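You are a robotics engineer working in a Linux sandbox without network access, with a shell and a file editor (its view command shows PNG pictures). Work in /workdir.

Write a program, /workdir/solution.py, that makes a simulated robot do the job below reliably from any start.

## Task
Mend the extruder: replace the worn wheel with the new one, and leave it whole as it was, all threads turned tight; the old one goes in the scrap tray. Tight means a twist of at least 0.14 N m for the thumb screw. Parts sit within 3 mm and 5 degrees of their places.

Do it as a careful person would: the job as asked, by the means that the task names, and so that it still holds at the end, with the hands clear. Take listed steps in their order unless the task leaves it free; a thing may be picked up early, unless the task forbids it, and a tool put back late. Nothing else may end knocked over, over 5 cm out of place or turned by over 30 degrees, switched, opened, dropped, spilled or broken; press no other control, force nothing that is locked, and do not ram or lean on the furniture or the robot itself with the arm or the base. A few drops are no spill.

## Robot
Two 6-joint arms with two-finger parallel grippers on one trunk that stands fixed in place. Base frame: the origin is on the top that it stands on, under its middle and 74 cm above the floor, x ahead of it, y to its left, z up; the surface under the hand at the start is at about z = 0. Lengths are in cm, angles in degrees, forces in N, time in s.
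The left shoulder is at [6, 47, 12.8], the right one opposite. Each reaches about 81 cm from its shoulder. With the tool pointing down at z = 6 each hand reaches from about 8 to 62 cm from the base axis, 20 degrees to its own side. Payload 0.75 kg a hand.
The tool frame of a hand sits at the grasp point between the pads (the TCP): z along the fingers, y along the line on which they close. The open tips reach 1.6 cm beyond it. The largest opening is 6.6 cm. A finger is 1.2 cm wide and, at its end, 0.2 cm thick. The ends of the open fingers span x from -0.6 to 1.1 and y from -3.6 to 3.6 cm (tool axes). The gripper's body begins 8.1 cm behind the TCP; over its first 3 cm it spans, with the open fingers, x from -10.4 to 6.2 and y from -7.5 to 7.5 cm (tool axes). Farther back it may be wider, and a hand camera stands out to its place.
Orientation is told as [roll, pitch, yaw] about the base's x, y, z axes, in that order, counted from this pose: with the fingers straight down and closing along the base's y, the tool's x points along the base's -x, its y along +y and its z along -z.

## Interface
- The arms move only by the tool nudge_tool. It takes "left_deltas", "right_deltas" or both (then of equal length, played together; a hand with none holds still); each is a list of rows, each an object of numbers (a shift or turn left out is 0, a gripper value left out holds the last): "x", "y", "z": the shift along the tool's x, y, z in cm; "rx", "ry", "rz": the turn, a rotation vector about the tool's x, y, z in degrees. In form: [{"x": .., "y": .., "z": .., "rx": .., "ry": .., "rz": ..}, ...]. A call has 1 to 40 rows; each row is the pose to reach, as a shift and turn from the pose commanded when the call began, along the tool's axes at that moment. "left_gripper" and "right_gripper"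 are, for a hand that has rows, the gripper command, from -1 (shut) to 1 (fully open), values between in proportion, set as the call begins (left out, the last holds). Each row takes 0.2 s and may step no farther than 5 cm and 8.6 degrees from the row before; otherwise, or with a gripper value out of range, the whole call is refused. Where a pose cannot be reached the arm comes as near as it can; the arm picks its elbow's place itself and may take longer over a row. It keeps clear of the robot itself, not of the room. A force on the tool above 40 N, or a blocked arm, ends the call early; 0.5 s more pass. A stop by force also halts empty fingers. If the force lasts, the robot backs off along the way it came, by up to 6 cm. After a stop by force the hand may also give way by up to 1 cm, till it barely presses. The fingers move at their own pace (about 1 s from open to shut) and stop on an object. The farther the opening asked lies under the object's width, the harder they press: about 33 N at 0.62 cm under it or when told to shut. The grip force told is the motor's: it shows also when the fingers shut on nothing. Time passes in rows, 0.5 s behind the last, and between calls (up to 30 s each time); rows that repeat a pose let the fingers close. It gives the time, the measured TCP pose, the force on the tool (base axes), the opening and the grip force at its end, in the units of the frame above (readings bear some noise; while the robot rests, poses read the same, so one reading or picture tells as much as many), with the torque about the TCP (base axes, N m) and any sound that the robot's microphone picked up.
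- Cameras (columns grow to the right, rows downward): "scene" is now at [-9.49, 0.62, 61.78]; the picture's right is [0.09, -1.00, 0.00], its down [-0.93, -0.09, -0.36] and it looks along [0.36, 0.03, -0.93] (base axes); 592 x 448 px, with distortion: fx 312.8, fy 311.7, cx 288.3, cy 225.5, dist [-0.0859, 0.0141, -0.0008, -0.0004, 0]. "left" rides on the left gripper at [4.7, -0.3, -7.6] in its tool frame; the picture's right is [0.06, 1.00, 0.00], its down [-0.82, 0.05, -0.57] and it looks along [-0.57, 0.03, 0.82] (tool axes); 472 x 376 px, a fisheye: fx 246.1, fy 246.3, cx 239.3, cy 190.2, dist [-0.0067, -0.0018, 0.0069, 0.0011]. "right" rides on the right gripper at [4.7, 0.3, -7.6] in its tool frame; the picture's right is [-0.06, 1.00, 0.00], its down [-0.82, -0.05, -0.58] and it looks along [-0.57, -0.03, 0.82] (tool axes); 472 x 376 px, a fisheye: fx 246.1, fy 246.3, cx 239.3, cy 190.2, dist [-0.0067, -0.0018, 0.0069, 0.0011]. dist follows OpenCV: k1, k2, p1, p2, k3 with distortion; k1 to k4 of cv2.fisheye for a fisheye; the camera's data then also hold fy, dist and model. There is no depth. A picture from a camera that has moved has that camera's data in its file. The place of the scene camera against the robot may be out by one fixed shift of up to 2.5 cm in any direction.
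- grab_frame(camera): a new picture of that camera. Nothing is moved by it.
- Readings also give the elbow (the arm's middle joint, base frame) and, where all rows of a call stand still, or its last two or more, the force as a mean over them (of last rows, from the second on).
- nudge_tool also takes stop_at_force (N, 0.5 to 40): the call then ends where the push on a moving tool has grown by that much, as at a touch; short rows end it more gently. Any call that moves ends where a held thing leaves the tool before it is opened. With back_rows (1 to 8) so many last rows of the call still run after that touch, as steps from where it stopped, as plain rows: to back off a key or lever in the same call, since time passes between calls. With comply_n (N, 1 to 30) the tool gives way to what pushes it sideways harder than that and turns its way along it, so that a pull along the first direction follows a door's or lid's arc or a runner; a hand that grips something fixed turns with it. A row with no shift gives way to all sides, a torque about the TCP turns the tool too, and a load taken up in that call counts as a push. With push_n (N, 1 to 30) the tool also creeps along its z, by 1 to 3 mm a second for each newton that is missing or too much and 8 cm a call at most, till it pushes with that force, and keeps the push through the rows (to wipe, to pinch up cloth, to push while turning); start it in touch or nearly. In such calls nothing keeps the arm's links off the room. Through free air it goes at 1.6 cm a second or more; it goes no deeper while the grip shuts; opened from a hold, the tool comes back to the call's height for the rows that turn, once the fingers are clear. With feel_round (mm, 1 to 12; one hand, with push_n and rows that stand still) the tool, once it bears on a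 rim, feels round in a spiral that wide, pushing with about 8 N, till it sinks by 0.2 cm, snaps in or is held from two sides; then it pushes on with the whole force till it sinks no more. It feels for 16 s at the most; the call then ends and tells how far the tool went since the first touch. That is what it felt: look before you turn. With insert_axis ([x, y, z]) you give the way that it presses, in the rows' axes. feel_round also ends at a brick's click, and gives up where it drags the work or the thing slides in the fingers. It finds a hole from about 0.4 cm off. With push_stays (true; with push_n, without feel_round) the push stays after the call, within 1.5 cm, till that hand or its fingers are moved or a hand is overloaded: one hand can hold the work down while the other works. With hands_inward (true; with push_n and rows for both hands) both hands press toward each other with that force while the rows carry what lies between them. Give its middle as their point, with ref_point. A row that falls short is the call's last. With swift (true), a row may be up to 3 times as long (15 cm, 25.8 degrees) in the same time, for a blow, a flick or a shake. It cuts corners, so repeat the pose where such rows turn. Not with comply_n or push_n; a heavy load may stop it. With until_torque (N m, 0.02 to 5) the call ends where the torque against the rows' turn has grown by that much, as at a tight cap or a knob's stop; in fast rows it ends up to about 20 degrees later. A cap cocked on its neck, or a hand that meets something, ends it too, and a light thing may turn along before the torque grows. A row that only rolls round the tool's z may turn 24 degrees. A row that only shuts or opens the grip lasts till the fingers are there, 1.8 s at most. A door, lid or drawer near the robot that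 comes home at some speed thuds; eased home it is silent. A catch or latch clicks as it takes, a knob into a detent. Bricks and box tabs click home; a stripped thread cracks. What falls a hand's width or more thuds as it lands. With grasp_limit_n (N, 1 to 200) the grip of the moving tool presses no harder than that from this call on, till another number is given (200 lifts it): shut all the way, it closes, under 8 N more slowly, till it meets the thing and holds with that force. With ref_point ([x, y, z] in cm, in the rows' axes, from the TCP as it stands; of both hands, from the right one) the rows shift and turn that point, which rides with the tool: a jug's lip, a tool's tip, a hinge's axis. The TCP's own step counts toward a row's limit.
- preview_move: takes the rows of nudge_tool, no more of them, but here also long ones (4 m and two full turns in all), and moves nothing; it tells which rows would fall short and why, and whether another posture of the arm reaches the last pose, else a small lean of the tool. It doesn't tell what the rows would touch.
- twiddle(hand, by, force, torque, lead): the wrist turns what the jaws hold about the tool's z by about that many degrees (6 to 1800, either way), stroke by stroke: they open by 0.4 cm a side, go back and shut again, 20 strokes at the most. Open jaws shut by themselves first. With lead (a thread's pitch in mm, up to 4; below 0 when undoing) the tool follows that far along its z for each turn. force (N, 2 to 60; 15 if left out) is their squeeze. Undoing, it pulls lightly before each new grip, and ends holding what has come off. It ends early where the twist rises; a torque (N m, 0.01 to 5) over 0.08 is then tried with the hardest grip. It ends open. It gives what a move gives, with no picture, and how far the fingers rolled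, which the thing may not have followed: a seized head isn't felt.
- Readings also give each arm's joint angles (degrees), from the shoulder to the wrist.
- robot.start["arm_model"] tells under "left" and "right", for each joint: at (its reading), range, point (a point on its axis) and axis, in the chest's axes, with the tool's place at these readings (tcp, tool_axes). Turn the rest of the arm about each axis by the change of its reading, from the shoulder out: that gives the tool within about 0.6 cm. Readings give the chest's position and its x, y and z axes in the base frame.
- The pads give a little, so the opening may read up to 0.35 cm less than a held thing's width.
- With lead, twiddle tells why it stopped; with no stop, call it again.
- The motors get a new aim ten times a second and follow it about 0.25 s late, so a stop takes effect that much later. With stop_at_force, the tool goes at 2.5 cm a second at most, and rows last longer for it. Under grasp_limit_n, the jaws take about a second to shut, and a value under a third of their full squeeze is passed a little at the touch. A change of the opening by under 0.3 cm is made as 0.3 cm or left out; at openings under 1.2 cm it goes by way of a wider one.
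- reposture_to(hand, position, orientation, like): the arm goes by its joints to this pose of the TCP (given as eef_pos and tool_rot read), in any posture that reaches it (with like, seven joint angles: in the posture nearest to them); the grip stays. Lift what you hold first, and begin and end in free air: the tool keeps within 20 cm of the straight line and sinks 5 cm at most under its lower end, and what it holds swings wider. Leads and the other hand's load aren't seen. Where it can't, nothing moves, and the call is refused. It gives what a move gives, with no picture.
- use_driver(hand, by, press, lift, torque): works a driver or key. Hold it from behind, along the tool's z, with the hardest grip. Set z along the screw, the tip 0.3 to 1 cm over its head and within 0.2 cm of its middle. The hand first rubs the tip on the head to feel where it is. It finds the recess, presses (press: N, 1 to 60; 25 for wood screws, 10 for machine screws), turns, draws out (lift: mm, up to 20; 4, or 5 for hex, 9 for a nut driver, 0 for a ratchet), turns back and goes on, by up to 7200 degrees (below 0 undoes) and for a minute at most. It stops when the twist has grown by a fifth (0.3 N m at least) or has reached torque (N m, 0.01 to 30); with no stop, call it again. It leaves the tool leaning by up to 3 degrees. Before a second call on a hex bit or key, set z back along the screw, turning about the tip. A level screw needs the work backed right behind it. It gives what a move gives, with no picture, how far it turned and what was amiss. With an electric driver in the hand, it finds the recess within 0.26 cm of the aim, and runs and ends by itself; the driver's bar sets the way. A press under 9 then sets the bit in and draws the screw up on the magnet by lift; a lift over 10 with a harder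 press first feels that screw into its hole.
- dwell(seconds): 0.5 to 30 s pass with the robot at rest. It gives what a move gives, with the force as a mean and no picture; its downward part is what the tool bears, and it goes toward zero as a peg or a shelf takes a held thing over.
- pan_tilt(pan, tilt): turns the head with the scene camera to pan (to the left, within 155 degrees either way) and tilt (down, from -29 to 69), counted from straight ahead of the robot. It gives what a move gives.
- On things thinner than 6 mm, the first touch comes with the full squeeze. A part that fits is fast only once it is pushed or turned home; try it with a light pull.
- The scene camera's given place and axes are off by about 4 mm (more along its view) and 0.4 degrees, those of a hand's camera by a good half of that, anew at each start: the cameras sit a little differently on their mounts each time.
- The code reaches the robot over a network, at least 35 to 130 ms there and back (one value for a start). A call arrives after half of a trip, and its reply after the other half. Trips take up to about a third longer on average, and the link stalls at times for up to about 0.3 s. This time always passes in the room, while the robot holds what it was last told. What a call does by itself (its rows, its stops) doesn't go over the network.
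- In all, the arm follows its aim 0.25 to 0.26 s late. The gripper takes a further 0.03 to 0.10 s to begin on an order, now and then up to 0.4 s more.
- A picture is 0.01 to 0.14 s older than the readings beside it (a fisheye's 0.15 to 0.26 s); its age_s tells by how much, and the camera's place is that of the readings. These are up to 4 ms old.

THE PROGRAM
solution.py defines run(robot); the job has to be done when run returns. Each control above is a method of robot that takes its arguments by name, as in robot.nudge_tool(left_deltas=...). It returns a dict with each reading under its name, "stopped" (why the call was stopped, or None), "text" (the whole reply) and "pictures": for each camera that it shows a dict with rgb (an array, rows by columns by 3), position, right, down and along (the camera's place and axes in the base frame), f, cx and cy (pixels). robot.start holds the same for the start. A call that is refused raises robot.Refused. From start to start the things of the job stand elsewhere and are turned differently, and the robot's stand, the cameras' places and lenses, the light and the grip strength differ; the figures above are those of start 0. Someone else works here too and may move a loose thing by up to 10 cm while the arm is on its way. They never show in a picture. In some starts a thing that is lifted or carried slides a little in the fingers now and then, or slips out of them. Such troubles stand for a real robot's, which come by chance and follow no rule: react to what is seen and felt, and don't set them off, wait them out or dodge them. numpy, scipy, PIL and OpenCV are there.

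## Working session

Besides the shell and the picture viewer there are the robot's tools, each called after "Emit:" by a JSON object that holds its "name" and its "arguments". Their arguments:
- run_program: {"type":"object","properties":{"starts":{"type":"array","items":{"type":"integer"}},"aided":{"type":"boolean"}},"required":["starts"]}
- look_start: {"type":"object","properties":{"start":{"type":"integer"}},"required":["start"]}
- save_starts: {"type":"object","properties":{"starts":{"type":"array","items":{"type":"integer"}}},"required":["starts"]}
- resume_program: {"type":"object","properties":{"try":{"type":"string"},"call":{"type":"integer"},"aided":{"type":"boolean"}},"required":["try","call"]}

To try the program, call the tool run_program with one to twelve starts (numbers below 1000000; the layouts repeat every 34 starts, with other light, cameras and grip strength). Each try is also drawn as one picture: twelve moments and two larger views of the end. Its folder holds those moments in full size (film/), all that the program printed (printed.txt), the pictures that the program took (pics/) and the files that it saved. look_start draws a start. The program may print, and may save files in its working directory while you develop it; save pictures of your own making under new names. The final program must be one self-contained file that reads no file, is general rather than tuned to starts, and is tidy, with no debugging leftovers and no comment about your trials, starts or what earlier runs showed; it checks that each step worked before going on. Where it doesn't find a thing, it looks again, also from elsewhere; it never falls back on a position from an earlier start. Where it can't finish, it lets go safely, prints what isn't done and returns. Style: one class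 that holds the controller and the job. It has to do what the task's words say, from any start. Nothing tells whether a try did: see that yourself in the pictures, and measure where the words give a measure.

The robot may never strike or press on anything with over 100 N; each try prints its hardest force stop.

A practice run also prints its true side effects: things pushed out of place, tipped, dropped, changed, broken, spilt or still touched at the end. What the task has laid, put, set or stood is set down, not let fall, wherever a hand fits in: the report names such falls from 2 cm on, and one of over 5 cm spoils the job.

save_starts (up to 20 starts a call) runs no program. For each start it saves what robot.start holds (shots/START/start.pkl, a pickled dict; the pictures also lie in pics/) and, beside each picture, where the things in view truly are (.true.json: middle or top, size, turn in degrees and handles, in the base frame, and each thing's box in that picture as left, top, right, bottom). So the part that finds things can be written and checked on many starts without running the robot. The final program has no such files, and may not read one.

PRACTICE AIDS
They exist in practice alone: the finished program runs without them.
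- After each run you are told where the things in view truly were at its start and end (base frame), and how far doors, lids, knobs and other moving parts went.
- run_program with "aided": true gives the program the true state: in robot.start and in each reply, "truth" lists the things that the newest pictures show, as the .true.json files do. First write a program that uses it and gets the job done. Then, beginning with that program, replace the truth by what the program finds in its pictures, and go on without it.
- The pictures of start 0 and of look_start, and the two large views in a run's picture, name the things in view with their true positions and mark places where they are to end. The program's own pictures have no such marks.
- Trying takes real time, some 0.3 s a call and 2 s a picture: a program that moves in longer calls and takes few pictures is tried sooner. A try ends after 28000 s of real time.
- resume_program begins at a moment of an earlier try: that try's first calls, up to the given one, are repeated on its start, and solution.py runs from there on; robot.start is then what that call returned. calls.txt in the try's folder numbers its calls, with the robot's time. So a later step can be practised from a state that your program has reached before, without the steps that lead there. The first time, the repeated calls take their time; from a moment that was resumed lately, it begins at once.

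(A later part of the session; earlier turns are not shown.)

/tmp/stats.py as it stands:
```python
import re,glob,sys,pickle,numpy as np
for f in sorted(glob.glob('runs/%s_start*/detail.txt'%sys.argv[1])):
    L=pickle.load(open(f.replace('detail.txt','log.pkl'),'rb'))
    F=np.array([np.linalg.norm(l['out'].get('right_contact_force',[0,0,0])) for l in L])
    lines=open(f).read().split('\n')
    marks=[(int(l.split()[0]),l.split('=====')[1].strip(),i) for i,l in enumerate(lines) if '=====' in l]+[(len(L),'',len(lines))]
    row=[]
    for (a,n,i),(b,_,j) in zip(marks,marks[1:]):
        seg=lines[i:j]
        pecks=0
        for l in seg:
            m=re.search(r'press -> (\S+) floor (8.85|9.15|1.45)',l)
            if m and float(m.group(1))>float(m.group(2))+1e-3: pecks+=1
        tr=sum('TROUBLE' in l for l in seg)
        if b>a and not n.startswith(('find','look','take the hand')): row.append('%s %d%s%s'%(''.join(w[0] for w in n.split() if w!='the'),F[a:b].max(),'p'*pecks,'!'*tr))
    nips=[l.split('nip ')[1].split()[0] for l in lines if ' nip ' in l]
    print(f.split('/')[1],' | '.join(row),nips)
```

```bash
cd /workdir && python3 /tmp/stats.py 038; python3 /tmp/pecks.py 038 | grep -A2 -E "screw|gear" | cut -c1-260; echo; awk '/===== take off the gear/,/===== put/' runs/038_start4/detail.txt | cut -c1-170 | tail -14; echo; awk '/===== fit the left/,0' runs/038_start5/detail.txt | grep -v "  step" | cut -c1-170 | sed -n 5,22p
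```

```text
038_start13 tors 16 | tols 20 | tob 11 | tog 17 | pwwit 11 | fnw 17 | fg 15 | fb 20 | frs 19 | fls 16 | trs 10 | tls 11 ['0.29', '0.30']
038_start14 tors 13pp | tols 24 | tob 15 | tog 11 | pwwit 9 | fnw 15 | fg 16 | fb 20 | frs 20pp! | fls 13 | trs 7 | tls 8 ['0.27', '0.30']
038_start15 tors 20ppppp | tols 21pp | tob 20 | tog 15 | pwwit 8 | fnw 15 | fg 30 | fb 16 | frs 17 | fls 14 | trs 8 | tls 13 ['0.28', '0.31']
038_start17 tors 13 | tols 20p | tob 15 | tog 24 | pwwit 9 | fnw 17 | fg 15 | fb 21p | frs 15p | fls 37!!!!!! []
038_start18 tors 7!!!!!! []
038_start2 tors 20 | tols 8!!!!!! []
038_start4 tors 23 | tols 7! | tob 15 | tog 40! | pwwit 9 | fnw 14 | fg 17 | fb 16 | frs 19 | fls 24! | trs 10 | tls 16 ['0.30', '0.04', '0.30']
038_start5 tors 20 | tols 17p | tob 14 | tog 12 | pwwit 7 | fnw 16 | fg 21 | fb 16 | frs 16 | fls 20!!!!!! []
fit the gear
  3813 +0.00 -0.02 z+0.09 | 3814 +0.03 +0.01 z+0.13 | 3815 -0.03 -0.02 z+0.06 | 3817 +0.01 +0.07 z+0.04 | 384 -0.04 -0.01 z+0.01 | 385 -0.04 +0.02 z+0.01
  mean [-0.01  0.01 -0.09  0.    0.06] sd [0.03 0.03 0.08 0.   0.04]
--
fit the right screw
  3813 -0.11 +0.00 z+0.00 | 3814 -0.10 +0.13 z+0.00 MISS | 3815 -0.05 +0.01 z-0.03 | 3817 -0.18 +0.05 z-0.03 MISS | 384 +0.01 +0.05 z+0.02 | 385 -0.08 +0.03 z+0.02
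  mean [-0.09  0.05 -0.06  0.5  -0.  ] sd [0.06 0.04 0.06 0.5  0.02]
fit the left screw
  3813 +0.01 +0.00 z-0.03 | 3814 -0.18 +0.06 z+0.05 | 3815 -0.03 -0.01 z+0.00 | 384 +0.03 +0.00 z-0.02
  mean [-0.04  0.01 -0.06  0.25 -0.  ] sd [0.08 0.03 0.04 0.43 0.03]

 210   300   step [0.06 0.11 9.26] miss [-0.05 -0.1  -0.13] F [-1.2 -0.7 -3.8]
 211   302   step [ 0.08  0.07 10.17] miss [-0.08 -0.07 -0.12] F [-0.3 -0.5 -2.8]
 212   302 choose [  2.   -27.67   2.36] yaw 90 axis [ 0.  0. -1.] cost 11.9 crowd 0.0 strain 0.3 1040 options 0.1 s
 217   310   step [ -9.31 -21.89   1.07] miss [ 0.02 -0.    0.05] F [ 1.1 -0.3  2. ]
 218   311   step [ -9.34 -21.89   0.83] miss [ 0.05 -0.   -0.06] F [0.4 0.5 2.5]
 219   312   step [ -9.33 -21.97   0.5 ] miss [0.05 0.08 0.03] F [-0.3 -0.5  2.4]
 220   313   step [ -9.31 -21.97   0.15] miss [0.03 0.08 0.04] F [0.2 0.5 1.7]
 221   314   step [ -9.24 -21.82  -0.04] miss [-0.05 -0.06 -0.11] F [ 0.6 -2.   9.8]
 222   315   step [ -9.24 -21.78  -0.04] miss [-0.05 -0.1  -0.3 ] F [ 0.6 -6.8 39.9]
 222   315 press -> -0.04 floor -1.30
 223   315 TEXT ['stopped in row 2 (right hand): the force on the tool passed its limit at 42 N (the readings are from after the stop); the commanded pose is now the meas
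 223   315 TROUBLE stopped in row 2 (right hand): the force on the tool passed its limit at 42 N (the readings are from after the stop); the commanded pose is now the mea
 227   321 orient extruder [-0.4  -0.03 16.13] err [ 0.09 -0.01 -0.04 -0.48  2.11  0.04] fit 0.99 285
 227   321 ===== put the worn wheel in the tray

 467   579 choose [12.45 -1.53 12.46] yaw 170 axis [ 0. -0. -1.] cost 10.3 crowd 0.0 strain 0.0 36 options 0.0 s
 469   582 DROP left screw [  3.1  -10.78  13.39]
 470   583 TEXT ['heard: thud']
 471   584 TROUBLE injected slip
 474   587 orient extruder [-0.01 -0.04 16.43] err [-0.18  0.1  -0.11 -1.32 -0.28  0.12] fit 0.97 222
 474   587 locate left screw
 475   587 sight left screw 0.07 [-4.82 -0.46  0.  ] TRUE (array([ -2.2, -11.7,   1.3]), 114.0, 180) (array([ 0. , -4.6,  9.9]), 164.0, 0)
 477   590 sight left screw 0.06 [ 4.98 -0.81  0.  ] TRUE (array([ -2.2, -11.7,   1.3]), 114.0, 180) (array([ 0. , -4.6,  9.9]), 164.0, 0)
 481   595 sight left screw 0.93 [ -1.96 -11.25   0.  ] TRUE [ -2.2 -11.7   1.3] 114.0 180
 482   595 choose [  6.6 -17.4   7. ] yaw 180 axis [ 0.  0. -1.] cost 10.0 crowd 0.0 strain 0.0 36 options 0.0 s
 485   599 sight left screw 0.91 [ -2.16 -11.65   0.  ] TRUE [ -2.2 -11.7   1.3] 114.0 180
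 485   599 study left screw True 180 [ -2.16 -11.65   2.55] TRUE [ -2.2 -11.7   1.3] 114.0 180
 485   599 located left screw 180 [ -2.16 -11.65   2.55] 
 486   599 choose [  9.5  -18.04   1.47] yaw -165 axis [ 0.62  0.17 -0.77] cost 73.5 crowd 0.0 strain 0.0 96 options 0.0 s
 491   607 sight left screw 0.97 [ -2.36 -11.85   0.  ] TRUE [ -2.2 -11.7   1.3] 114.0 180
 493   609 refine left screw [ -2.17 -11.8    2.55] 105.3 0.55 55 in hand [-1.63  0.22  3.84] was [-1.78  0.22  3.71] TRUE [ -2.2 -11.7   1.3] 114.0 180
 495   610 refine left screw [ -2.18 -11.83   2.55] 105.3 0.52 51 in hand [ 0.02 -0.08  1.35] was [ 0.03 -0.1   1.36] TRUE [ -2.2 -11.7   1.3] 114.0 180
 501   617 press -> -0.08 floor -4.00
```

```bash
cd /workdir && awk '/===== fit the left/,0' runs/038_start17/detail.txt | grep -v "  step" | cut -c1-170 | sed -n 6,30p;  echo; awk '/===== fit the left/,/===== tighten/' runs/038_start4/detail.txt | grep -v -E "  step|refine" | cut -c1-170 | head -40
```

```text
 487   566 DROP left screw [  5.02 -15.63  13.02]
 488   567 TEXT ['heard: thud']
 489   568 TROUBLE injected slip
 492   571 orient extruder [-0.04  0.03 16.33] err [-0.99 -0.09  0.19 -1.11  3.14  0.6 ] fit 0.95 189
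 492   571 locate left screw
 493   571 sight left screw 0.09 [ 5.05 -0.74  0.  ] TRUE (array([ 10.4, -19.2,   1.3]), 22.0, 180) (array([ 0. , -4.6,  9.9]), 165.0, 0)
 495   573 sight left screw 0.10 [ 5.05 -0.74  0.  ] TRUE (array([ 10.4, -19.2,   1.3]), 22.0, 180) (array([ 0. , -4.6,  9.9]), 165.0, 0)
 499   578 sight left screw 0.36 [ 10.43 -18.55   0.  ] TRUE (array([ 10.4, -19.2,   1.3]), 22.0, 180) (array([ 0. , -4.6,  9.9]), 165.0, 0)
 503   586 sight left screw 0.43 [ 10.23 -18.75   0.  ] TRUE [ 10.4 -19.2   1.3] 22.0 180
 504   586 choose [ 22.2 -21.    7. ] yaw 90 axis [ 0.  0. -1.] cost 7.0 crowd 0.0 strain 0.0 36 options 0.0 s
 509   595 sight left screw 0.83 [ 10.02 -19.55   0.  ] TRUE [ 10.4 -19.2   1.3] 22.0 180
 509   595 study left screw True 180 [  9.92 -19.54   2.55] TRUE [ 10.4 -19.2   1.3] 22.0 180
 509   595 located left screw 180 [  9.92 -19.54   2.55] 
 510   595 choose [ 20.96 -25.79   1.47] yaw -180 axis [ 0.64  0.   -0.77] cost 73.0 crowd 1.3 strain 0.0 96 options 0.1 s
 515   605 sight left screw 0.89 [  9.82 -19.95   0.  ] TRUE [ 10.4 -19.2   1.3] 22.0 180
 517   607 refine left screw [  9.88 -19.7    2.55] 89.9 0.53 54 in hand [-2.16  0.39  3.8 ] was [-2.2   0.65  3.76] TRUE [ 10.4 -19.2   1.3] 22.0 180
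 520   610 refine left screw [  9.88 -19.63   2.55] 89.9 0.54 53 in hand [ 0.04 -0.09  1.42] was [ 0.04 -0.02  1.42] TRUE [ 10.4 -19.2   1.3] 22.0 180
 525   615 press -> 0.32 floor -4.00
 527   616 refine left screw [ 10.03 -19.61   3.08] 89.9 0.24 24 in hand [ 1.57  0.03 -0.13] was [ 1.45  0.05 -0.23] TRUE [ 10.4 -19.2   1.3] 22.0 180
 533   621 refine left screw [ 10.02 -19.57   3.08] 89.9 0.23 23 in hand [ 1.4   0.09 -0.05] was [ 1.4   0.13 -0.04] TRUE [ 10.4 -19.2   1.3] 22.0 180
 536   624 close left screw 1.84 32.8 moved [-0.01 -0.02 -0.01] F [0.46 0.54 2.49]
 537   624 refine left screw [  9.99 -19.52   3.08] 89.9 0.17 12 in hand [ 1.44 -0.02 -0.2 ] was [ 1.46  0.   -0.19] TRUE [ 10.4 -19.2   1.3] 22.0 180
 551   624 choose [ 10.94 -18.     1.92] yaw -180 axis [-0.77  0.   -0.64] cost 56.9 crowd 1.0 strain 0.0 6240 options 1.8 s
 561   644 press -> 0.08 floor -1.30
 562   645 let go left screw [  0.06 -11.66   1.02]

 425   515 ===== fit the left screw
 430   515 choose [ 19.08 -14.23   1.77] yaw 15 axis [ 0. -0. -1.] cost 92.5 crowd 0.2 strain 0.0 96 options 0.1 s
 435   524 sight left screw 0.96 [ 7.26 -8.03  0.  ] TRUE [ 7.6 -8.   1.3] 74.0 180
 445   534 press -> -0.14 floor -4.00
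 452   540 close left screw 1.85 33.0 moved [ 0.05 -0.06  0.02] F [ 1.18  2.2  -0.39]
 455   540 choose [  2.   -25.63   1.85] yaw 89 axis [ 0.  0. -1.] cost 101.0 crowd 0.0 strain 0.0 4160 options 0.5 s
 467   560 press -> -0.03 floor -1.30
 468   561 let go left screw [ -9.31 -19.82   2.52]
 469   561 choose [  2. -22.   7.] yaw 90 axis [ 0.  0. -1.] cost 7.0 crowd 0.0 strain 0.0 36 options 0.0 s
 473   566 sight left screw 0.88 [ -9.49 -19.89   0.  ] TRUE [ -9.5 -19.5   1.3] 149.0 180
 473   566 study left screw True 180 [ -9.42 -19.71   2.55] TRUE [ -9.5 -19.5   1.3] 149.0 180
 474   566 choose [  1.87 -24.89   1.47] yaw 90 axis [ 0.   -0.64 -0.77] cost 70.0 crowd 0.0 strain 0.0 96 options 0.0 s
 477   571 sight left screw 0.94 [ -9.49 -19.69   0.  ] TRUE [ -9.5 -19.5   1.3] 149.0 180
 487   580 press -> -0.06 floor -4.00
 491   583 close left screw 1.85 33.0 moved [ 0.01 -0.01  0.02] F [-0.38  2.41 -1.05]
 494   583 choose [  9.   -20.     1.88] yaw -0 axis [ 0.77 -0.   -0.64] cost 58.0 crowd 0.0 strain 0.0 6240 options 0.8 s
 506   606 press -> -0.04 floor -1.30
 507   607 let go left screw [ -3.28 -13.75   0.9 ]
 508   607 choose [  7.98 -15.99   7.  ] yaw 90 axis [ 0.  0. -1.] cost 7.0 crowd 0.0 strain 0.0 36 options 0.0 s
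 514   618 sight left screw 0.72 [ -1.71 -13.66   0.  ] TRUE [ -2.2 -13.4   1. ] 91.0 90
 514   618 study left screw True 90 [ -3.33 -13.59   0.94] TRUE [ -2.2 -13.4   1. ] 91.0 90
 515   618 choose [ 10.92 -19.74   1.59] yaw -0 axis [-0.64  0.   -0.77] cost 28.0 crowd 0.0 strain 0.0 8 options 0.0 s
 520   626 sight left screw 0.69 [ -1.72 -13.26   0.  ] TRUE [ -2.2 -13.4   1. ] 91.0 90
 533   639 press -> -0.07 floor -4.00
 540   645 close left screw 1.85 33.1 moved [-0.02 -0.02 -0.01] F [0.93 0.5  1.89]
 541   645 choose [  2.   -10.72   2.91] yaw 90 axis [ 0.    0.77 -0.64] cost 5.1 crowd 0.0 strain 0.0 6240 options 0.2 s
 553   668 press -> -0.07 floor -1.30
 554   669 let go left screw [-9.42 -3.6  -0.06]
 555   669 choose [ -1.46 -12.     7.  ] yaw -150 axis [ 0.  0. -1.] cost 11.0 crowd 0.0 strain 0.0 36 options 0.0 s
 561   680 sight left screw 0.97 [-9.75 -3.29  0.  ] TRUE [-9.9 -3.1  0. ] -146.0 0
 561   680 study left screw True 0 [-9.78 -3.24  0.  ] TRUE [-9.9 -3.1  0. ] -146.0 0
 562   680 choose [ 1.43 -9.61  3.1 ] yaw -120 axis [ 0.  0. -1.] cost 5.0 crowd 0.4 strain 0.0 120 options 0.1 s
 567   688 sight left screw 0.97 [-9.95 -3.29  0.  ] TRUE [-9.9 -3.1  0. ] -146.0 0
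 584   704 press -> -1.51 floor -4.00
 590   709 close left screw 1.85 33.3 moved [-0.01 -0.02 -0.02] F [-0.04  0.82  3.19]
 627   709 TROUBLE the hand has no way there
 632   722 orient extruder [ 0.07 -0.04 16.4 ] err [ 0.12 -0.16  0.19 -0.47  1.84  0.13] fit 0.98 211 load [ 0.08 -0.37 13.18] TRUE [ 0.1 -0.3 13.1] 64.0 1 bridge TRUE [0
 633   722 choose [11.75 -1.61 12.72] yaw -10 axis [-0.  0. -1.] cost 12.8 crowd 0.0 strain 0.0 36 options 0.0 s
 637   727 orient extruder [ 0.52  4.41 16.43] err [ 0.39 -0.14  0.19 -1.11  1.89  0.52] fit 0.97 203 load [ 0.2   4.5  13.21] TRUE [ 0.3  4.5 13.1] -36.0 1 bridge TRUE [
 640   730 orient extruder [ 0.34  4.54 13.62] err [ 0.28  0.07 -0.16 -1.    2.12  0.45] fit 0.99 203 load [-0.03  4.6  10.43] TRUE [ 0.   4.6 10.3] -36.0 0 bridge TRUE [
```

```bash
cd /workdir && awk '/===== fit the left/,0' runs/038_start17/detail.txt | grep -v -E "  step|refine" | cut -c1-150 | sed -n 27,52p;  echo; awk '/===== fit the left/,0' runs/038_start5/detail.txt | grep -v -E "  step|refine" | cut -c1-150 | sed -n 21,44p
```

```text
 569   658 sight left screw 0.57 [ -2.36 -12.13   0.  ] TRUE [ -1.5 -12.1   1. ] 92.0 90
 569   658 study left screw True 90 [ -0.64 -12.22   0.94] TRUE [ -1.5 -12.1   1. ] 92.0 90
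 570   658 choose [  8.38 -18.49   1.59] yaw -180 axis [ 0.64  0.   -0.77] cost 28.0 crowd 0.0 strain 0.0 8 options 0.0 s
 575   669 sight left screw 0.75 [ -2.17 -12.53   0.  ] TRUE [ -1.5 -12.1   1. ] 92.0 90
 588   681 press -> -0.19 floor -4.00
 597   689 close left screw 1.85 33.3 moved [ 0.    0.07 -0.02] F [-0.52  0.15  2.24]
 598   689 choose [22.   -8.58  3.02] yaw 90 axis [ 0.    0.77 -0.64] cost 5.1 crowd 0.0 strain 0.0 6240 options 0.2 s
 609   711 press -> 0.16 floor -1.30
 610   712 let go left screw [10.21 -1.57  0.16]
 611   712 choose [18.54 -6.   10.  ] yaw 150 axis [ 0.  0. -1.] cost 12.0 crowd 0.0 strain 0.0 36 options 0.0 s
 617   720 sight left screw 0.40 [ 7.25 -0.75  0.  ] TRUE [ 6.3 -0.1  1.3] 89.0 180
 617   720 study left screw True 180 [ 6.26 -0.18  2.55] TRUE [ 6.3 -0.1  1.3] 89.0 180
 618   720 choose [19.11 -6.2   1.47] yaw 15 axis [-0.62 -0.17 -0.77] cost 72.5 crowd 1.5 strain 0.0 96 options 0.2 s
 623   730 sight left screw 0.83 [6.05 0.05 0.  ] TRUE [ 6.3 -0.1  1.3] 89.0 180
 634   741 press -> 0.08 floor -4.00
 639   744 close left screw 1.84 33.2 moved [ 0.01  0.03 -0.  ] F [ 1.85  2.4  -0.13]
 642   744 choose [  8.98 -22.     1.93] yaw 0 axis [ 0.77 -0.   -0.64] cost 58.9 crowd 0.0 strain 0.0 6240 options 1.0 s
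 654   765 press -> -0.01 floor -1.30
 655   766 let go left screw [ -3.98 -15.66   0.93]
 656   766 choose [  7.98 -18.     7.  ] yaw 90 axis [ 0.  0. -1.] cost 7.0 crowd 0.0 strain 0.0 36 options 0.0 s
 662   777 sight left screw 0.69 [ -1.97 -15.73   0.  ] TRUE [ -2.3 -15.7   1. ] 92.0 90
 662   777 study left screw True 90 [ -3.75 -15.65   0.94] TRUE [ -2.3 -15.7   1. ] 92.0 90
 663   777 choose [ 11.15 -21.91   1.59] yaw 0 axis [-0.64 -0.   -0.77] cost 28.0 crowd 0.0 strain 0.0 8 options 0.0 s
 668   786 sight left screw 0.68 [ -2.37 -15.33   0.  ] TRUE [ -2.3 -15.7   1. ] 92.0 90
 680   797 press -> -0.11 floor -4.00
 690   806 close left screw 1.85 33.0 moved [-0.05 -0.01 -0.01] F [0.53 0.62 1.52]

 511   626 close left screw 1.85 33.0 moved [ 0.01 -0.06 -0.08] F [-0.67  0.3   3.24]
 523   626 choose [ 23.99 -10.86   1.81] yaw 90 axis [ 0.01  0.76 -0.64] cost 51.0 crowd 0.0 strain 0.0 6240 options 1.6 s
 535   653 press -> 0.07 floor -1.30
 536   655 let go left screw [11.43 -5.76  1.  ]
 537   655 choose [23.99 -8.02  7.  ] yaw 90 axis [ 0.  0. -1.] cost 7.0 crowd 0.0 strain 0.0 36 options 0.0 s
 541   661 sight left screw 0.74 [11.2  -3.78  0.  ] TRUE [11.3 -4.1  1. ] 1.0 90
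 541   661 study left screw True 90 [11.28 -5.36  0.94] TRUE [11.3 -4.1  1. ] 1.0 90
 542   661 choose [23.89 -8.93  1.88] yaw 90 axis [-0.   -0.34 -0.94] cost 35.0 crowd 0.0 strain 0.0 8 options 0.0 s
 545   665 sight left screw 0.74 [11.2  -3.58  0.  ] TRUE [11.3 -4.1  1. ] 1.0 90
 556   676 press -> -0.23 floor -4.00
 566   686 close left screw 1.85 33.1 moved [0.   0.02 0.  ] F [-0.8  -1.84 -0.07]
 568   686 choose [  2.   -23.87   2.2 ] yaw 90 axis [ 0.    0.12 -0.99] cost 41.9 crowd 0.0 strain 0.0 4160 options 0.7 s
 577   701 press -> -0.08 floor -1.30
 578   702 let go left screw [-10.6  -19.68   0.1 ]
 579   702 choose [  1.99 -21.8    7.  ] yaw 90 axis [ 0.  0. -1.] cost 7.0 crowd 0.0 strain 0.0 36 options 0.0 s
 583   707 sight left screw 0.70 [-10.73 -18.3    0.  ] TRUE [-10.5 -18.4   0.7] -6.0 64
 583   707 study left screw True 63 [-10.64 -19.49   0.19] TRUE [-10.5 -18.4   0.7] -6.0 64
 584   707 choose [  1.89 -22.88   1.75] yaw 90 axis [-0.   -0.64 -0.77] cost 11.5 crowd 0.3 strain 0.0 8 options 0.0 s
 587   711 sight left screw 0.62 [-10.73 -18.1    0.  ] TRUE [-10.5 -18.4   0.7] -6.0 64
 599   723 press -> -0.34 floor -4.00
 604   727 close left screw 1.85 32.9 moved [-0.01  0.01  0.15] F [-0.39  3.73 -0.91]
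 605   727 choose [12.99 -1.69 12.73] yaw 159 axis [-0.37  0.14 -0.92] cost 8.8 crowd 0.0 strain 0.0 36 options 0.0 s
 610   736 orient failed 0.91 41
 610   736 TROUBLE the outline of the extruder is not clear
```

```bash
cd /workdir/dev; wc -l *.py; cat part_job.py | sed -n 1,460p
```

```text
    37 ba.py
    38 base.py
     7 build.py
    52 ctl.py
    28 dbg.py
    25 devkit.py
    11 draw.py
     6 io_.py
    21 kin.py
    18 mont.py
   134 part_arm.py
    56 part_find.py
   892 part_job.py
   328 part_vision.py
    13 plot.py
  1050 safe_029.py
     8 showlog.py
    40 t1.py
    15 t10.py
    20 t11.py
    19 t12.py
    12 t13.py
    12 t2.py
    15 t3.py
    11 t4.py
    22 t5.py
    12 t6.py
    45 t7.py
     9 t8.py
    19 t9.py
   255 vis.py
   124 wrap.py
  3354 total
from part_find import *

# ---------------------------------------------------------------- the things and the robot

POST, HOLE, TIP = 4.6, 2.4, 9.2
BODY = [prism(0, 0, 4.5, 7.0, 0.05, 0, 0.7, "wood"), prism(0, 0, 2.914, 5.62, 0.6, 4.55, 5.4, "yellow"),
        prism(0, 0, 2.2, 5.2, 0.3, 0.7, 4.55), prism(0, 0, 4.3, 1.35, 0.1, 5.4, 6.6), rod(0, 0, 0.27, 5.4, 9.25),
        rod(0, POST, 0.6, 5.4, 8.7), rod(0, -POST, 0.6, 5.4, 8.7), hole(0, POST, 0.27, 8.7), hole(0, -POST, 0.27, 8.7)]
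WHOLE = [*BODY[:2], prism(0, 0, 1.2, 5.6, 0.6, 8.7, 9.5, "purple"), *BODY[2:], rod(0, 0, 2.4, 7.0, 7.6),
         rod(0, POST, 1.1, 9.5, 11.3), rod(0, -POST, 1.1, 9.5, 11.3)]
WHEEL = [rod(0, 0, 0.72, 0.08, 1.52, "brass"), hole(0, 0, 0.3, 1.52)]
WORN = [rod(0, 0, 0.72, 0.08, 1.52, "dull")]
WHEEL_IN_HAND = [rod(0, 0, 0.72, 0.08, 1.52, "dark")]
GEAR = [rod(0, 0, 2.39, 0, 0.6, "white"), rod(0, 0, 0.9, 0.6, 1.6), hole(0, 0, 0.3, 1.6)]
BRIDGE = [prism(0, 0, 1.2, 5.6, 0.6, 0, 0.8, "purple"), *(hole(0, y, 0.3, 0.8) for y in (0, POST, -POST))]
SCREW = [rod(0, 0, radius, foot, top, "steel") for radius, foot, top in
         ((0.95, 1.5, 2.55), (0.48, 1.2, 1.5), (0.22, 0, 1.2), (0.95, 1.5, 1.5), (0.95, 2.55, 2.55))]
TRAY = [prism(0, 0, 4.5, 6.0, 1.0, 0, 2.5, "red")]
BLOCK = [prism(0, 0, 2.2, 4.6, 0.43, 0, 1.8, "pine"), hole(0, HOLE, 0.28, 1.8), hole(0, -HOLE, 0.28, 1.8)]
MAST = [rod(0, 0, 4.7, 0, 6.2), rod(0, 0, 3.2, 6.2, 12.5)] + [rod(3 - 0.37 * z, 0, 2.6, z, z + 4) for z in range(12, 52, 4)]

TRAVEL = 16.0
SCREW_GRIP = 11.6
GIVE = 0.015
WRIST, WRIST_BACK, EASY_REACH = 160.0, 20.0, (20.0, 51.0)
PICK_LEAN = 40
SLACK = np.array([(-0.2, -2.75, -1.0, -0.4, -0.5, -0.4), (0.2, 0.3, 0.4, 0.4, 0.5, 0.4)])
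SURE_SLACK = np.array([(9, -2.0, -0.55, 9, -0.2, 9), (-9, -0.25, 0.1, -9, 0.2, -9)])
SAG = np.array([0, -0.9, -0.2, 0, 0, 0])
JOINT_STEP = np.array([0.03, 0.12, 0.06, 0.06, 0.06, 0.15])
PECKS = 0.12 * np.array([(0, 0), (0, 0), (0, -1), (0, 1), (1, 0), (-1, 0), (0, -2), (0, 2), (0, -3), (0, 3)])


def thing(name, model, score=0.3, tilts=(0,), **grasp):
    """Something of the job: its frame is its pose, or None if unknown; tilts are the ways it can rest."""
    return SimpleNamespace(name=name, model=model, score=score, tilts=tilts, frame=None, tilt=0,
                           socket=None, last_socket=None, lost=False, **grasp)


def socket(host, y, seat, mouth):
    """A place on a host where a part engages at the mouth's height and rests at the seat's."""
    return SimpleNamespace(host=host, y=y, seat=seat, mouth=mouth)


def place_in(socket, height=None):
    return socket.host.frame @ level((0, socket.y, socket.seat if height is None else height))


def lowest(part, frame):
    return min(carry(frame, rims(solid))[:, 2].min() for solid in part.model)


def resting(part, tilt):
    """A part's pose on the top with its body over the origin, tipped toward y."""
    frame = pose(turn=(-tilt, 0, 0)) @ pose((0, 0, -(part.model[0].foot + part.model[0].top) / 2))
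    return raised(frame, -lowest(part, frame)) if tilt else np.eye(4)


def ground(part):
    """The level pose on the top under a part that lies there."""
    return part.frame @ inv(resting(part, part.tilt))


def hand_points(opening):
    """Points on the fingers, their rail, the camera and the bracket opposite, in the tool frame."""
    inner = opening / 2
    slices = [(-0.1, 0.9, inner, inner + 0.2, 1.5), (-0.7, 1.2, inner, inner + 1.1, 0),
              (-1.4, 1.5, inner, inner + 2.4, -2), (-1.6, 1.6, inner, inner + 3, -4), (-1.6, 1.6, inner, inner + 3, -6),
              (-2.5, 2.5, 0, 7.5, -8.1), (-2.5, 2.5, 0, 7.5, -11), (3, 6.2, 0, 1.5, -6.5), (3, 6.2, 0, 1.5, -10),
              (-10.4, -4, 0, 2.8, -8.1), (-10.4, -4, 0, 2.8, -14)]
    return np.array([(x, side * y, z) for x0, x1, y0, y1, z in slices for side in (1, -1)
                     for x in np.linspace(x0, x1, int((x1 - x0) / 2.5) + 2)
                     for y in np.linspace(y0, y1, int((y1 - y0) / 2.5) + 2)])


def tip_height(tool):
    return carry(tool, finger_corners(0, 0))[:, 2].min()


def hold(part, lean=0.0):
    """The tool's pose in the frame of a part that it grips, leaning about the line of its pads."""
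    return level((0, 0, part.height), 90) @ DOWN @ pose(turn=(0, lean, 0)) @ pose((-0.3, 0, -1.1))


def hold_on_top(part, tilt, lean):
    """The same for a part that rests on the top, with the lean from the upright and the fingertips clear."""
    rest = resting(part, tilt)
    tool = rest @ hold(part, lean - tilt)
    return inv(rest) @ raised(tool, max(0.2 - tip_height(tool), 0) * bool(tilt))


def squared(part, in_hand):
    """A part's pose in the tool frame once the pads have squared it up between them."""
    axis, waist = in_hand[:3, 2], carry(in_hand, part.height * UP)
    return pose(waist * (1, 0, 1), np.degrees(np.cross(axis, axis * (1, 0, 1)))) @ pose(-waist) @ in_hand


class Mender:
    """Drives the right arm by its camera and does the job."""

    def __init__(self, robot):
        self.robot, self.now = robot, robot.start
        self.arm = robot.start["arm_model"]["right"]
        self.shoulder = np.array(self.arm["point"][0][:2])
        self.aim = self.read()
        self.error, self.head_shift = np.zeros(6), np.zeros(3)
        self.mount = self.room = self.held = self.in_hand = None
        self.scrapped = False
        self.extruder = thing("extruder", BODY)
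        self.tray, self.block = thing("tray", TRAY, 0.5), thing("screw block", BLOCK, 0.5)
        self.bridge = thing("bridge", BRIDGE, home=socket(self.extruder, 0, 8.7, TIP), width=2.27, opening=3.8, height=0.65)
        self.gear = thing("gear", GEAR, home=socket(self.extruder, 0, 7.0, TIP), width=1.67, opening=3.2, height=1.3)
        self.worn, self.wheel = (thing(name, model, score, (0, 90), home=socket(self.extruder, 0, 5.4, TIP),
                                       width=1.33, opening=2.4, height=1.1)
                                 for name, model, score in (("worn wheel", WORN, 0.45), ("new wheel", WHEEL, 0.3)))
        self.screws = [thing(name, SCREW, 0.4, (0, 63, 90, 180), home=socket(self.extruder, side * POST, 8.6, 9.5),
                             stand=socket(self.block, -side * HOLE, 0.6, 1.8),
                             width=1.85, opening=3.2, height=2.0, turned=1500)
                       for name, side in (("right screw", -1), ("left screw", 1))]
        self.things = [self.extruder, self.tray, self.block, self.bridge, self.gear, self.worn, self.wheel, *self.screws]

    # ------------------------------------------------------------ readings

    def call(self, name, **arguments):
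        reply = getattr(self.robot, name)(**arguments)
        if "right_eef_pos" in reply:
            self.now = reply
        return reply

    def read(self, hand="right"):
        """The tool's pose as the motors tell it."""
        frame = pose(self.now[hand + "_eef_pos"])
        frame[:3, :3] = Rotation.from_euler("xyz", self.now[hand + "_tool_rot"], degrees=True).as_matrix()
        return frame @ DOWN

    def jacobian(self):
        frame, lines = np.eye(4), []
        for at, angle, point, axis in zip(self.arm["at"], self.now["right_joint angles"],
                                          np.array(self.arm["point"]), np.array(self.arm["axis"])):
            if axis.any():
                lines.append((carry(frame, point), frame[:3, :3] @ axis))
                frame = frame @ pose(point, axis * (angle - at)) @ pose(-point)
        tcp = carry(frame, self.arm["tcp"])
        return np.array([np.r_[np.radians(np.cross(axis, tcp - point)), axis] for point, axis in lines]).T

    def tool(self):
        """The tool's true pose: the reading, put right by the joints' errors."""
        return moved(self.read(), self.jacobian() @ self.error)

    def load(self):
        """The pose of the part in the hand."""
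        return self.tool() @ self.in_hand

    def width(self):
        return self.now["right_gripper_width"]

    def wrist(self):
        return self.now["right_joint angles"][-1]

    def force(self):
        return np.array(self.now.get("right_mean force", self.now["right_contact_force"]))

    def bearing(self, frame):
        """The direction in which the arm points when the tool has this pose."""
        x, y = carry(frame, (0, 0, -WRIST_BACK))[:2] - self.shoulder
        return np.degrees(np.arctan2(y, x))

    def slack(self):
        """How far each joint's command is ahead of the joint."""
        return lsq_linear(self.jacobian(), gap(self.aim, self.read()), SLACK).x

    # ------------------------------------------------------------ moves

    @staticmethod
    def rows(path):
        return [dict(zip(("x", "y", "z", "rx", "ry", "rz"), np.r_[p[:3, 3], turn_of(p)].tolist())) for p in path]

    def path(self, aim, pace):
        """Rows that lead straight to an aim, rolling the way that keeps the wrist within its range."""
        change = inv(self.aim) @ aim
        wrist = self.wrist() + self.bearing(aim) - self.bearing(self.aim)
        return line(change, wrap(wrist + yaw_of(change)) - wrist, pace)

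    def play(self, path, opening=None):
        """Runs rows; a stop or the loss of the held part is trouble."""
        options = {} if opening is None else dict(right_gripper=float(np.clip(opening / 3.3 - 1, -1, 1)))
        while path:
            head, path = path[:40], path[40:]
            stopped = self.call("nudge_tool", right_deltas=self.rows(head), **options)["stopped"]
            self.aim = self.read() if stopped else self.aim @ head[-1]
            if stopped:
                raise RuntimeError(stopped)
            if self.held and not self.holds(self.held):
                raise RuntimeError(f"the {self.held.name} has left the fingers")
            path = [inv(head[-1]) @ p for p in path]

    def steer(self, aim, pace=3.0, opening=None):
        path = self.path(aim, pace)
        self.play(path + path[-1:], opening)

    def aim_for(self, goal):
        return moved(goal, self.jacobian() @ (SAG - self.error))

    def go(self, goal, opening=None):
        """A move through free air; it ends within about a centimetre of the goal."""
        self.steer(self.aim_for(goal), opening=opening)
        self.aim = moved(self.read(), self.jacobian() @ self.slack())
        if np.linalg.norm(gap(goal, self.tool())[:3]) > 4:
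            raise RuntimeError("the arm fell short")

    def step(self, goal):
        """A short move that takes up the slack of the joints that have to turn back."""
        jacobian, slack, change = self.jacobian(), self.slack(), gap(goal, self.tool())
        wanted = np.linalg.solve(jacobian, change)
        taken = np.where(wanted > 0, np.maximum(SURE_SLACK[1] - slack, 0), np.minimum(SURE_SLACK[0] - slack, 0))
        taken[np.abs(wanted) < JOINT_STEP] = 0
        self.steer(moved(self.aim, change + jacobian @ taken), pace=1.5)

    def settle(self, goal, tolerance=0.07, tries=5):
        for _ in range(tries):
            if (np.abs(gap(goal, self.tool())) < tolerance * np.array([1, 1, 2, 10, 10, 10])).all():
                return
            self.step(goal)

    def press(self, goal_at, floor, limit=7.0):
        """Steps down the line of poses goal_at(height) till it is held up or at the floor. Gives the height."""
        stalls, height = 0, self.tool()[2, 3] - goal_at(0)[2, 3]
        while height > floor:
            self.step(goal_at(height - 0.3))
            before, height = height, self.tool()[2, 3] - goal_at(0)[2, 3]
            stalls = stalls + 1 if height > before - 0.12 else 0
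            if self.force()[2] > (limit if stalls else limit + 3) or stalls == 3:
                break
        return height

    def roll(self, angle, sink=0.0, about=0.0):
        """Rolls the hand clockwise about a line along the fingers, `about` cm ahead of their middle."""
        n, axis = int(abs(angle) / 20) + 1, pose((about, 0, 0))
        self.play([axis @ level(sink * s * UP, angle * s) @ inv(axis) for s in np.arange(1, n + 1) / n])

    def grip(self, opening):
        self.play([np.eye(4)], opening)

    def holds(self, part):
        return abs(self.width() - part.width) < 0.35

    def rise(self, height=TRAVEL):
        if self.tool()[2, 3] < height - 1.5:
            self.go(raised(self.tool(), height - self.tool()[2, 3]))

    def over(self, goal, height=TRAVEL, opening=None):
        """Goes over a pose. The hand turns upright over the extruder, where it has room on all sides."""
        goal = raised(goal, height - goal[2, 3])
        self.rise()
        if abs(wrap(yaw_of(goal) - yaw_of(self.tool()))) > 10:
            for frame in (self.tool(), goal):
                self.go(level(carry(self.extruder.frame, height * UP), yaw_of(frame)) @ DOWN)
        self.go(goal, opening)

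    def park(self):
        """Takes the right hand up and out of the head camera's way."""
        self.rise(24)
        self.go(level((*self.shoulder + (14, 9), 30), 90) @ DOWN)

    def park_left(self):
        """Takes the left hand up, leaning so that its wrist stays in reach, and then aside."""
        start, shoulder = self.read("left"), np.array(self.robot.start["arm_model"]["left"]["point"][0])
        if start[1, 3] > shoulder[1] - 8:
            return
        axis = np.cross(start[:3, 3] - shoulder, UP)
        up = moved(start, np.r_[max(35 - start[2, 3], 0) * UP, 25 * axis / np.linalg.norm(axis)])
        for goal in (up, level((shoulder[0] + 24, shoulder[1], 35)) @ DOWN):
            change = inv(self.read("left")) @ goal
            self.call("nudge_tool", left_deltas=self.rows(line(change, yaw_of(change), 3.0)))
        if self.read("left")[1, 3] < shoulder[1] - 8:
            raise RuntimeError("the left hand does not go aside")

    # ------------------------------------------------------------ looking

    def calibrate(self):
        """Finds the hand camera's place on the gripper from the fingers' outline."""
        mounts = []
        for opening in (6.6, 4.6, 2.6):
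            self.play([np.eye(4)] * 3, opening)
            view = develop(self.call("grab_frame", camera="right")["pictures"]["right"])
            given = inv(view.camera) @ self.read()
            found = fit(view, finger_model(self.width()), given, given, (0.4, 0.4, 0.4, 0, 0, 0), 16)
            if found.share > 0.6:
                mounts.append(inv(found.frame))
        if not mounts:
            raise RuntimeError("the fingers' outline is not clear")
        self.mount = np.mean(mounts, axis=0)

    def look(self):
        view = develop(self.call("grab_frame", camera="right")["pictures"]["right"])
        mask_fingers(view, self.mount, self.width())
        view.camera = self.tool() @ self.mount
        if self.held:
            self.held.frame = self.load()
        return view

    def look_from_head(self, pan=0.0):
        self.call("pan_tilt", pan=pan, tilt=68.0)
        self.call("dwell", seconds=0.5)
        view = develop(self.call("grab_frame", camera="scene")["pictures"]["scene"])
        view.camera = pose(self.head_shift) @ view.camera
        return view

    def solids(self, *without):
        """The shapes and poses of all that is known to stand about."""
        return [(t.model, t.frame) for t in self.things if t.frame is not None and t not in without] + [(MAST, np.eye(4))]

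    def in_sight(self, view, margin, *without):
        """The map of the places on the top that nothing known hides."""
        points = np.insert(GRID, 2, 0.5, axis=2)[::2, ::2]
        covered = sum(hidden(carry(inv(frame), points.reshape(-1, 3)), carry(inv(frame), view.camera[:3, 3]), model, margin)
                      for model, frame in self.solids(*without))
        return cv2.resize(np.float32(covered == 0).reshape(points.shape[:2]), GRID.shape[1::-1])

    def refine(self, view, item, spread, search, pivot=None, model=None):
        """Fits a thing's outline near its known pose; the spread is along and about the pivot's axes."""
        local = inv(view.camera)
        found = fit(view, model or item.model, local @ item.frame, local @ (item.frame if pivot is None else pivot),
                    spread, search, [(other, local @ frame) for other, frame in self.solids(item)[:-1]])
        found.frame = view.camera @ found.frame
        return found

    def orient(self, host):
        """Looks at the extruder or the block and takes the joints' errors from its outline."""
        view = self.look()
        for search in (10, 30):
            found = self.refine(view, host, (1, 1, 1, 3, 3, 3), search, self.tool())
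            if found.share > 0.55 and found.count > 50:
                view.camera = host.frame @ inv(found.frame) @ view.camera
                self.error = np.linalg.solve(self.jacobian(), gap(view.camera @ inv(self.mount), self.read()))
                if self.held:
                    self.held.frame = self.load()
                return view
        host.lost = host is self.block
        raise RuntimeError(f"the outline of the {host.name} is not clear")

    def recognise(self, view, part, tilts, yaws):
        """Takes the rest pose near its last that a small part matches best. Gives False if none does."""
        poses = [(tilt, ground(part) @ level(0, yaw) @ resting(part, tilt))
                 for tilt in tilts for yaw in (yaws if tilt % 180 else [0])]
        score, frame, tilt = max(((*match(view, part.model, frame), tilt) for tilt, frame in poses),
                                 key=lambda found: found[0] + 0.02 * (found[2] == 0))
        if score > 0.7:
            part.frame, part.tilt = frame, tilt
        return score > 0.7

    def follow(self, part, search=16):
        """Looks again at a part on the top."""
        view, tilt = self.look(), part.tilt
        if tilt % 180:
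            self.recognise(view, part, [np.sign(tilt) * t for t in part.tilts if t % 180], range(-9, 10, 3))
            if part.tilt != tilt:
                raise RuntimeError(f"the {part.name} lies otherwise than it seemed")
            return
        found = self.refine(view, part, (0.7, 0.7, 0, 0, 0, 4 * (part is self.bridge)), search, ground(part))
        if found.count < 8 or np.linalg.norm(gap(found.frame, part.frame)[:3]) > 1.5:
            part.lost = True
            raise RuntimeError(f"the {part.name} is not where it was")
        part.frame = found.frame

    def outlooks(self):
        """Views of the top from ever more places."""
        yield self.look()
        for yaw in (90, 180, 0, -80):
            self.over(level(self.extruder.frame[:3, 3], yaw) @ DOWN, 22)
            yield self.look()
        self.park()
        yield self.look_from_head()
        for x, y, yaw in ((2, -24, 90), (20, -24, 90), (20, -8, 0), (10, 6, 90), (4, -14, 160)):
            self.over(level((x, y, 0), yaw) @ DOWN, 26)
            yield self.look()

    def sight(self, view, item, within=np.inf):
        """Looks for a thing on the top in one view; it keeps the turn that is nearest to the last."""
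        known = self.extruder.frame if item.frame is None else ground(item)
        near = (np.linalg.norm(GRID - known[:2, 3], axis=2) < within) & (np.linalg.norm(GRID - self.shoulder, axis=2) < 72)
        found = spot(view, item.model[:1], self.in_sight(view, 0.2, item) * (self.room > 1) * near)
        if found.score > item.score:
            yaw = yaw_of(known)
            if item.model[0].radius < item.model[0].half_y:
                yaw += wrap(yaw_of(found.frame) - yaw, 180)
            item.frame = level(found.frame[:3, 3], yaw) @ resting(item, item.tilt)
        return found.score > item.score

    def study(self, part):
        """Looks straight down on a small part to tell how it lies. Gives False if it is not there."""
        poses = [(height + abs(yaw - 90) / 30, level((*part.frame[:2, 3], height), yaw) @ DOWN @ pose((-4, 0, 0)))
                 for yaw in range(-90, 270, 30) for height in (7, 10, 13)]
        goal = self.choose([(cost, [goal], goal) for cost, goal in poses], part.opening, part)
        self.over(goal, opening=part.opening)
        self.go(goal)
        view, part.tilt = self.look(), 0
        if not (self.sight(view, part, 3) and self.recognise(view, part, part.tilts, range(0, 360, 10))):
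            return False
        if part in self.screws and part.tilt % 180 == 0:
            middle = project(view, carry(inv(view.camera), (*part.frame[:2, 3], 2)))[0]
            part.tilt = 180 * int(cv2.getRectSubPix(view.maps["dark"], (17, 17), middle).std() > 0.11)
            part.frame = level((*part.frame[:2, 3], 0)) @ resting(part, part.tilt)
        return True

    def in_tray(self):
        """Looks whether the worn wheel lies in the tray."""
        x, y = np.abs(carry(inv(self.tray.frame), np.insert(GRID, 2, 0, axis=2)).T[:2].transpose(0, 2, 1))
        self.scrapped = spot(self.look(), WORN, (x < 4) & (y < 5.5), "red").score > 0.4
        return self.scrapped

    def locate(self, item):
        """Finds a thing that has fallen or been moved. One that is nowhere on the top may be in its socket."""
        item.last_socket, item.socket = item.socket or item.last_socket, None
        item.frame, item.tilt, item.lost = item.frame if item is self.block else None, 0, False
        self.rise()
        for view in self.outlooks():
            if item is self.worn and self.in_tray():
                return
            if self.sight(view, item) and (len(item.tilts) == 1 or self.study(item)):
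                return
            item.tilt = 0
        if item.last_socket is None:
            item.lost = True
            raise RuntimeError(f"the {item.name} is not to be seen")
        item.socket, item.frame = item.last_socket, place_in(item.last_socket)

    # ------------------------------------------------------------ planning

    def clearance(self, points, *without):
        """How far points lie from the nearest thing."""
        cells = np.clip(np.int32((points[:, :2] - GRID[0, 0]) / CELL), 0, np.array(self.room.shape) - 1)
        least = self.room[tuple(cells.T)]
        for model, frame in self.solids(*without):
            x, y, z = carry(inv(frame), points).T
            for solid in model:
                least = np.minimum(least, np.maximum(plan_distance(solid, x, y), np.maximum(z - solid.top, solid.foot - z)))
        return least

    def crowding(self, goal, hand, *without):
        """How much nearer to things than is good the hand comes at a pose and on the way to it."""
        inward = (self.extruder.frame[:3, 3] - goal[:3, 3]) * (0.5, 0.5, 1) + TRAVEL * UP
        way = np.vstack([carry(goal, hand) + shift for shift in (0, 3 * UP, 7 * UP, 12 * UP, inward)])
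        return max(1.5 - self.clearance(way, *without).min(), -5 * way[:, 2].min(), 0)

    def strain(self, goal):
        """How far the wrist would lie outside the arm's easy reach and roll."""
        reach = np.linalg.norm(carry(goal, -WRIST_BACK * UP)[:2] - self.shoulder)
        return abs(reach - np.clip(reach, *EASY_REACH)) + max(abs(wrap(self.bearing(goal) - yaw_of(goal))) - WRIST + 10, 0)

    def in_reach(self, goal):
        above = self.path(self.aim_for(raised(goal, TRAVEL - goal[2, 3])), 6.0)[::-3][::-1]
        low = inv(self.aim) @ self.aim_for(raised(goal, -0.8))
        return "every row is in reach" in self.robot.preview_move(right_deltas=self.rows(above + [low]))["text"]

    def choose(self, options, opening, *without):
        """Of options (cost, tool poses, result), the result of the cheapest whose poses have room and are in reach."""
        queue = sorted((cost + 3 * sum(map(self.strain, goals)), False, k) for k, (cost, goals, _) in enumerate(options))
        hand, previews = hand_points(opening), 0
        while queue and previews < 60:
```

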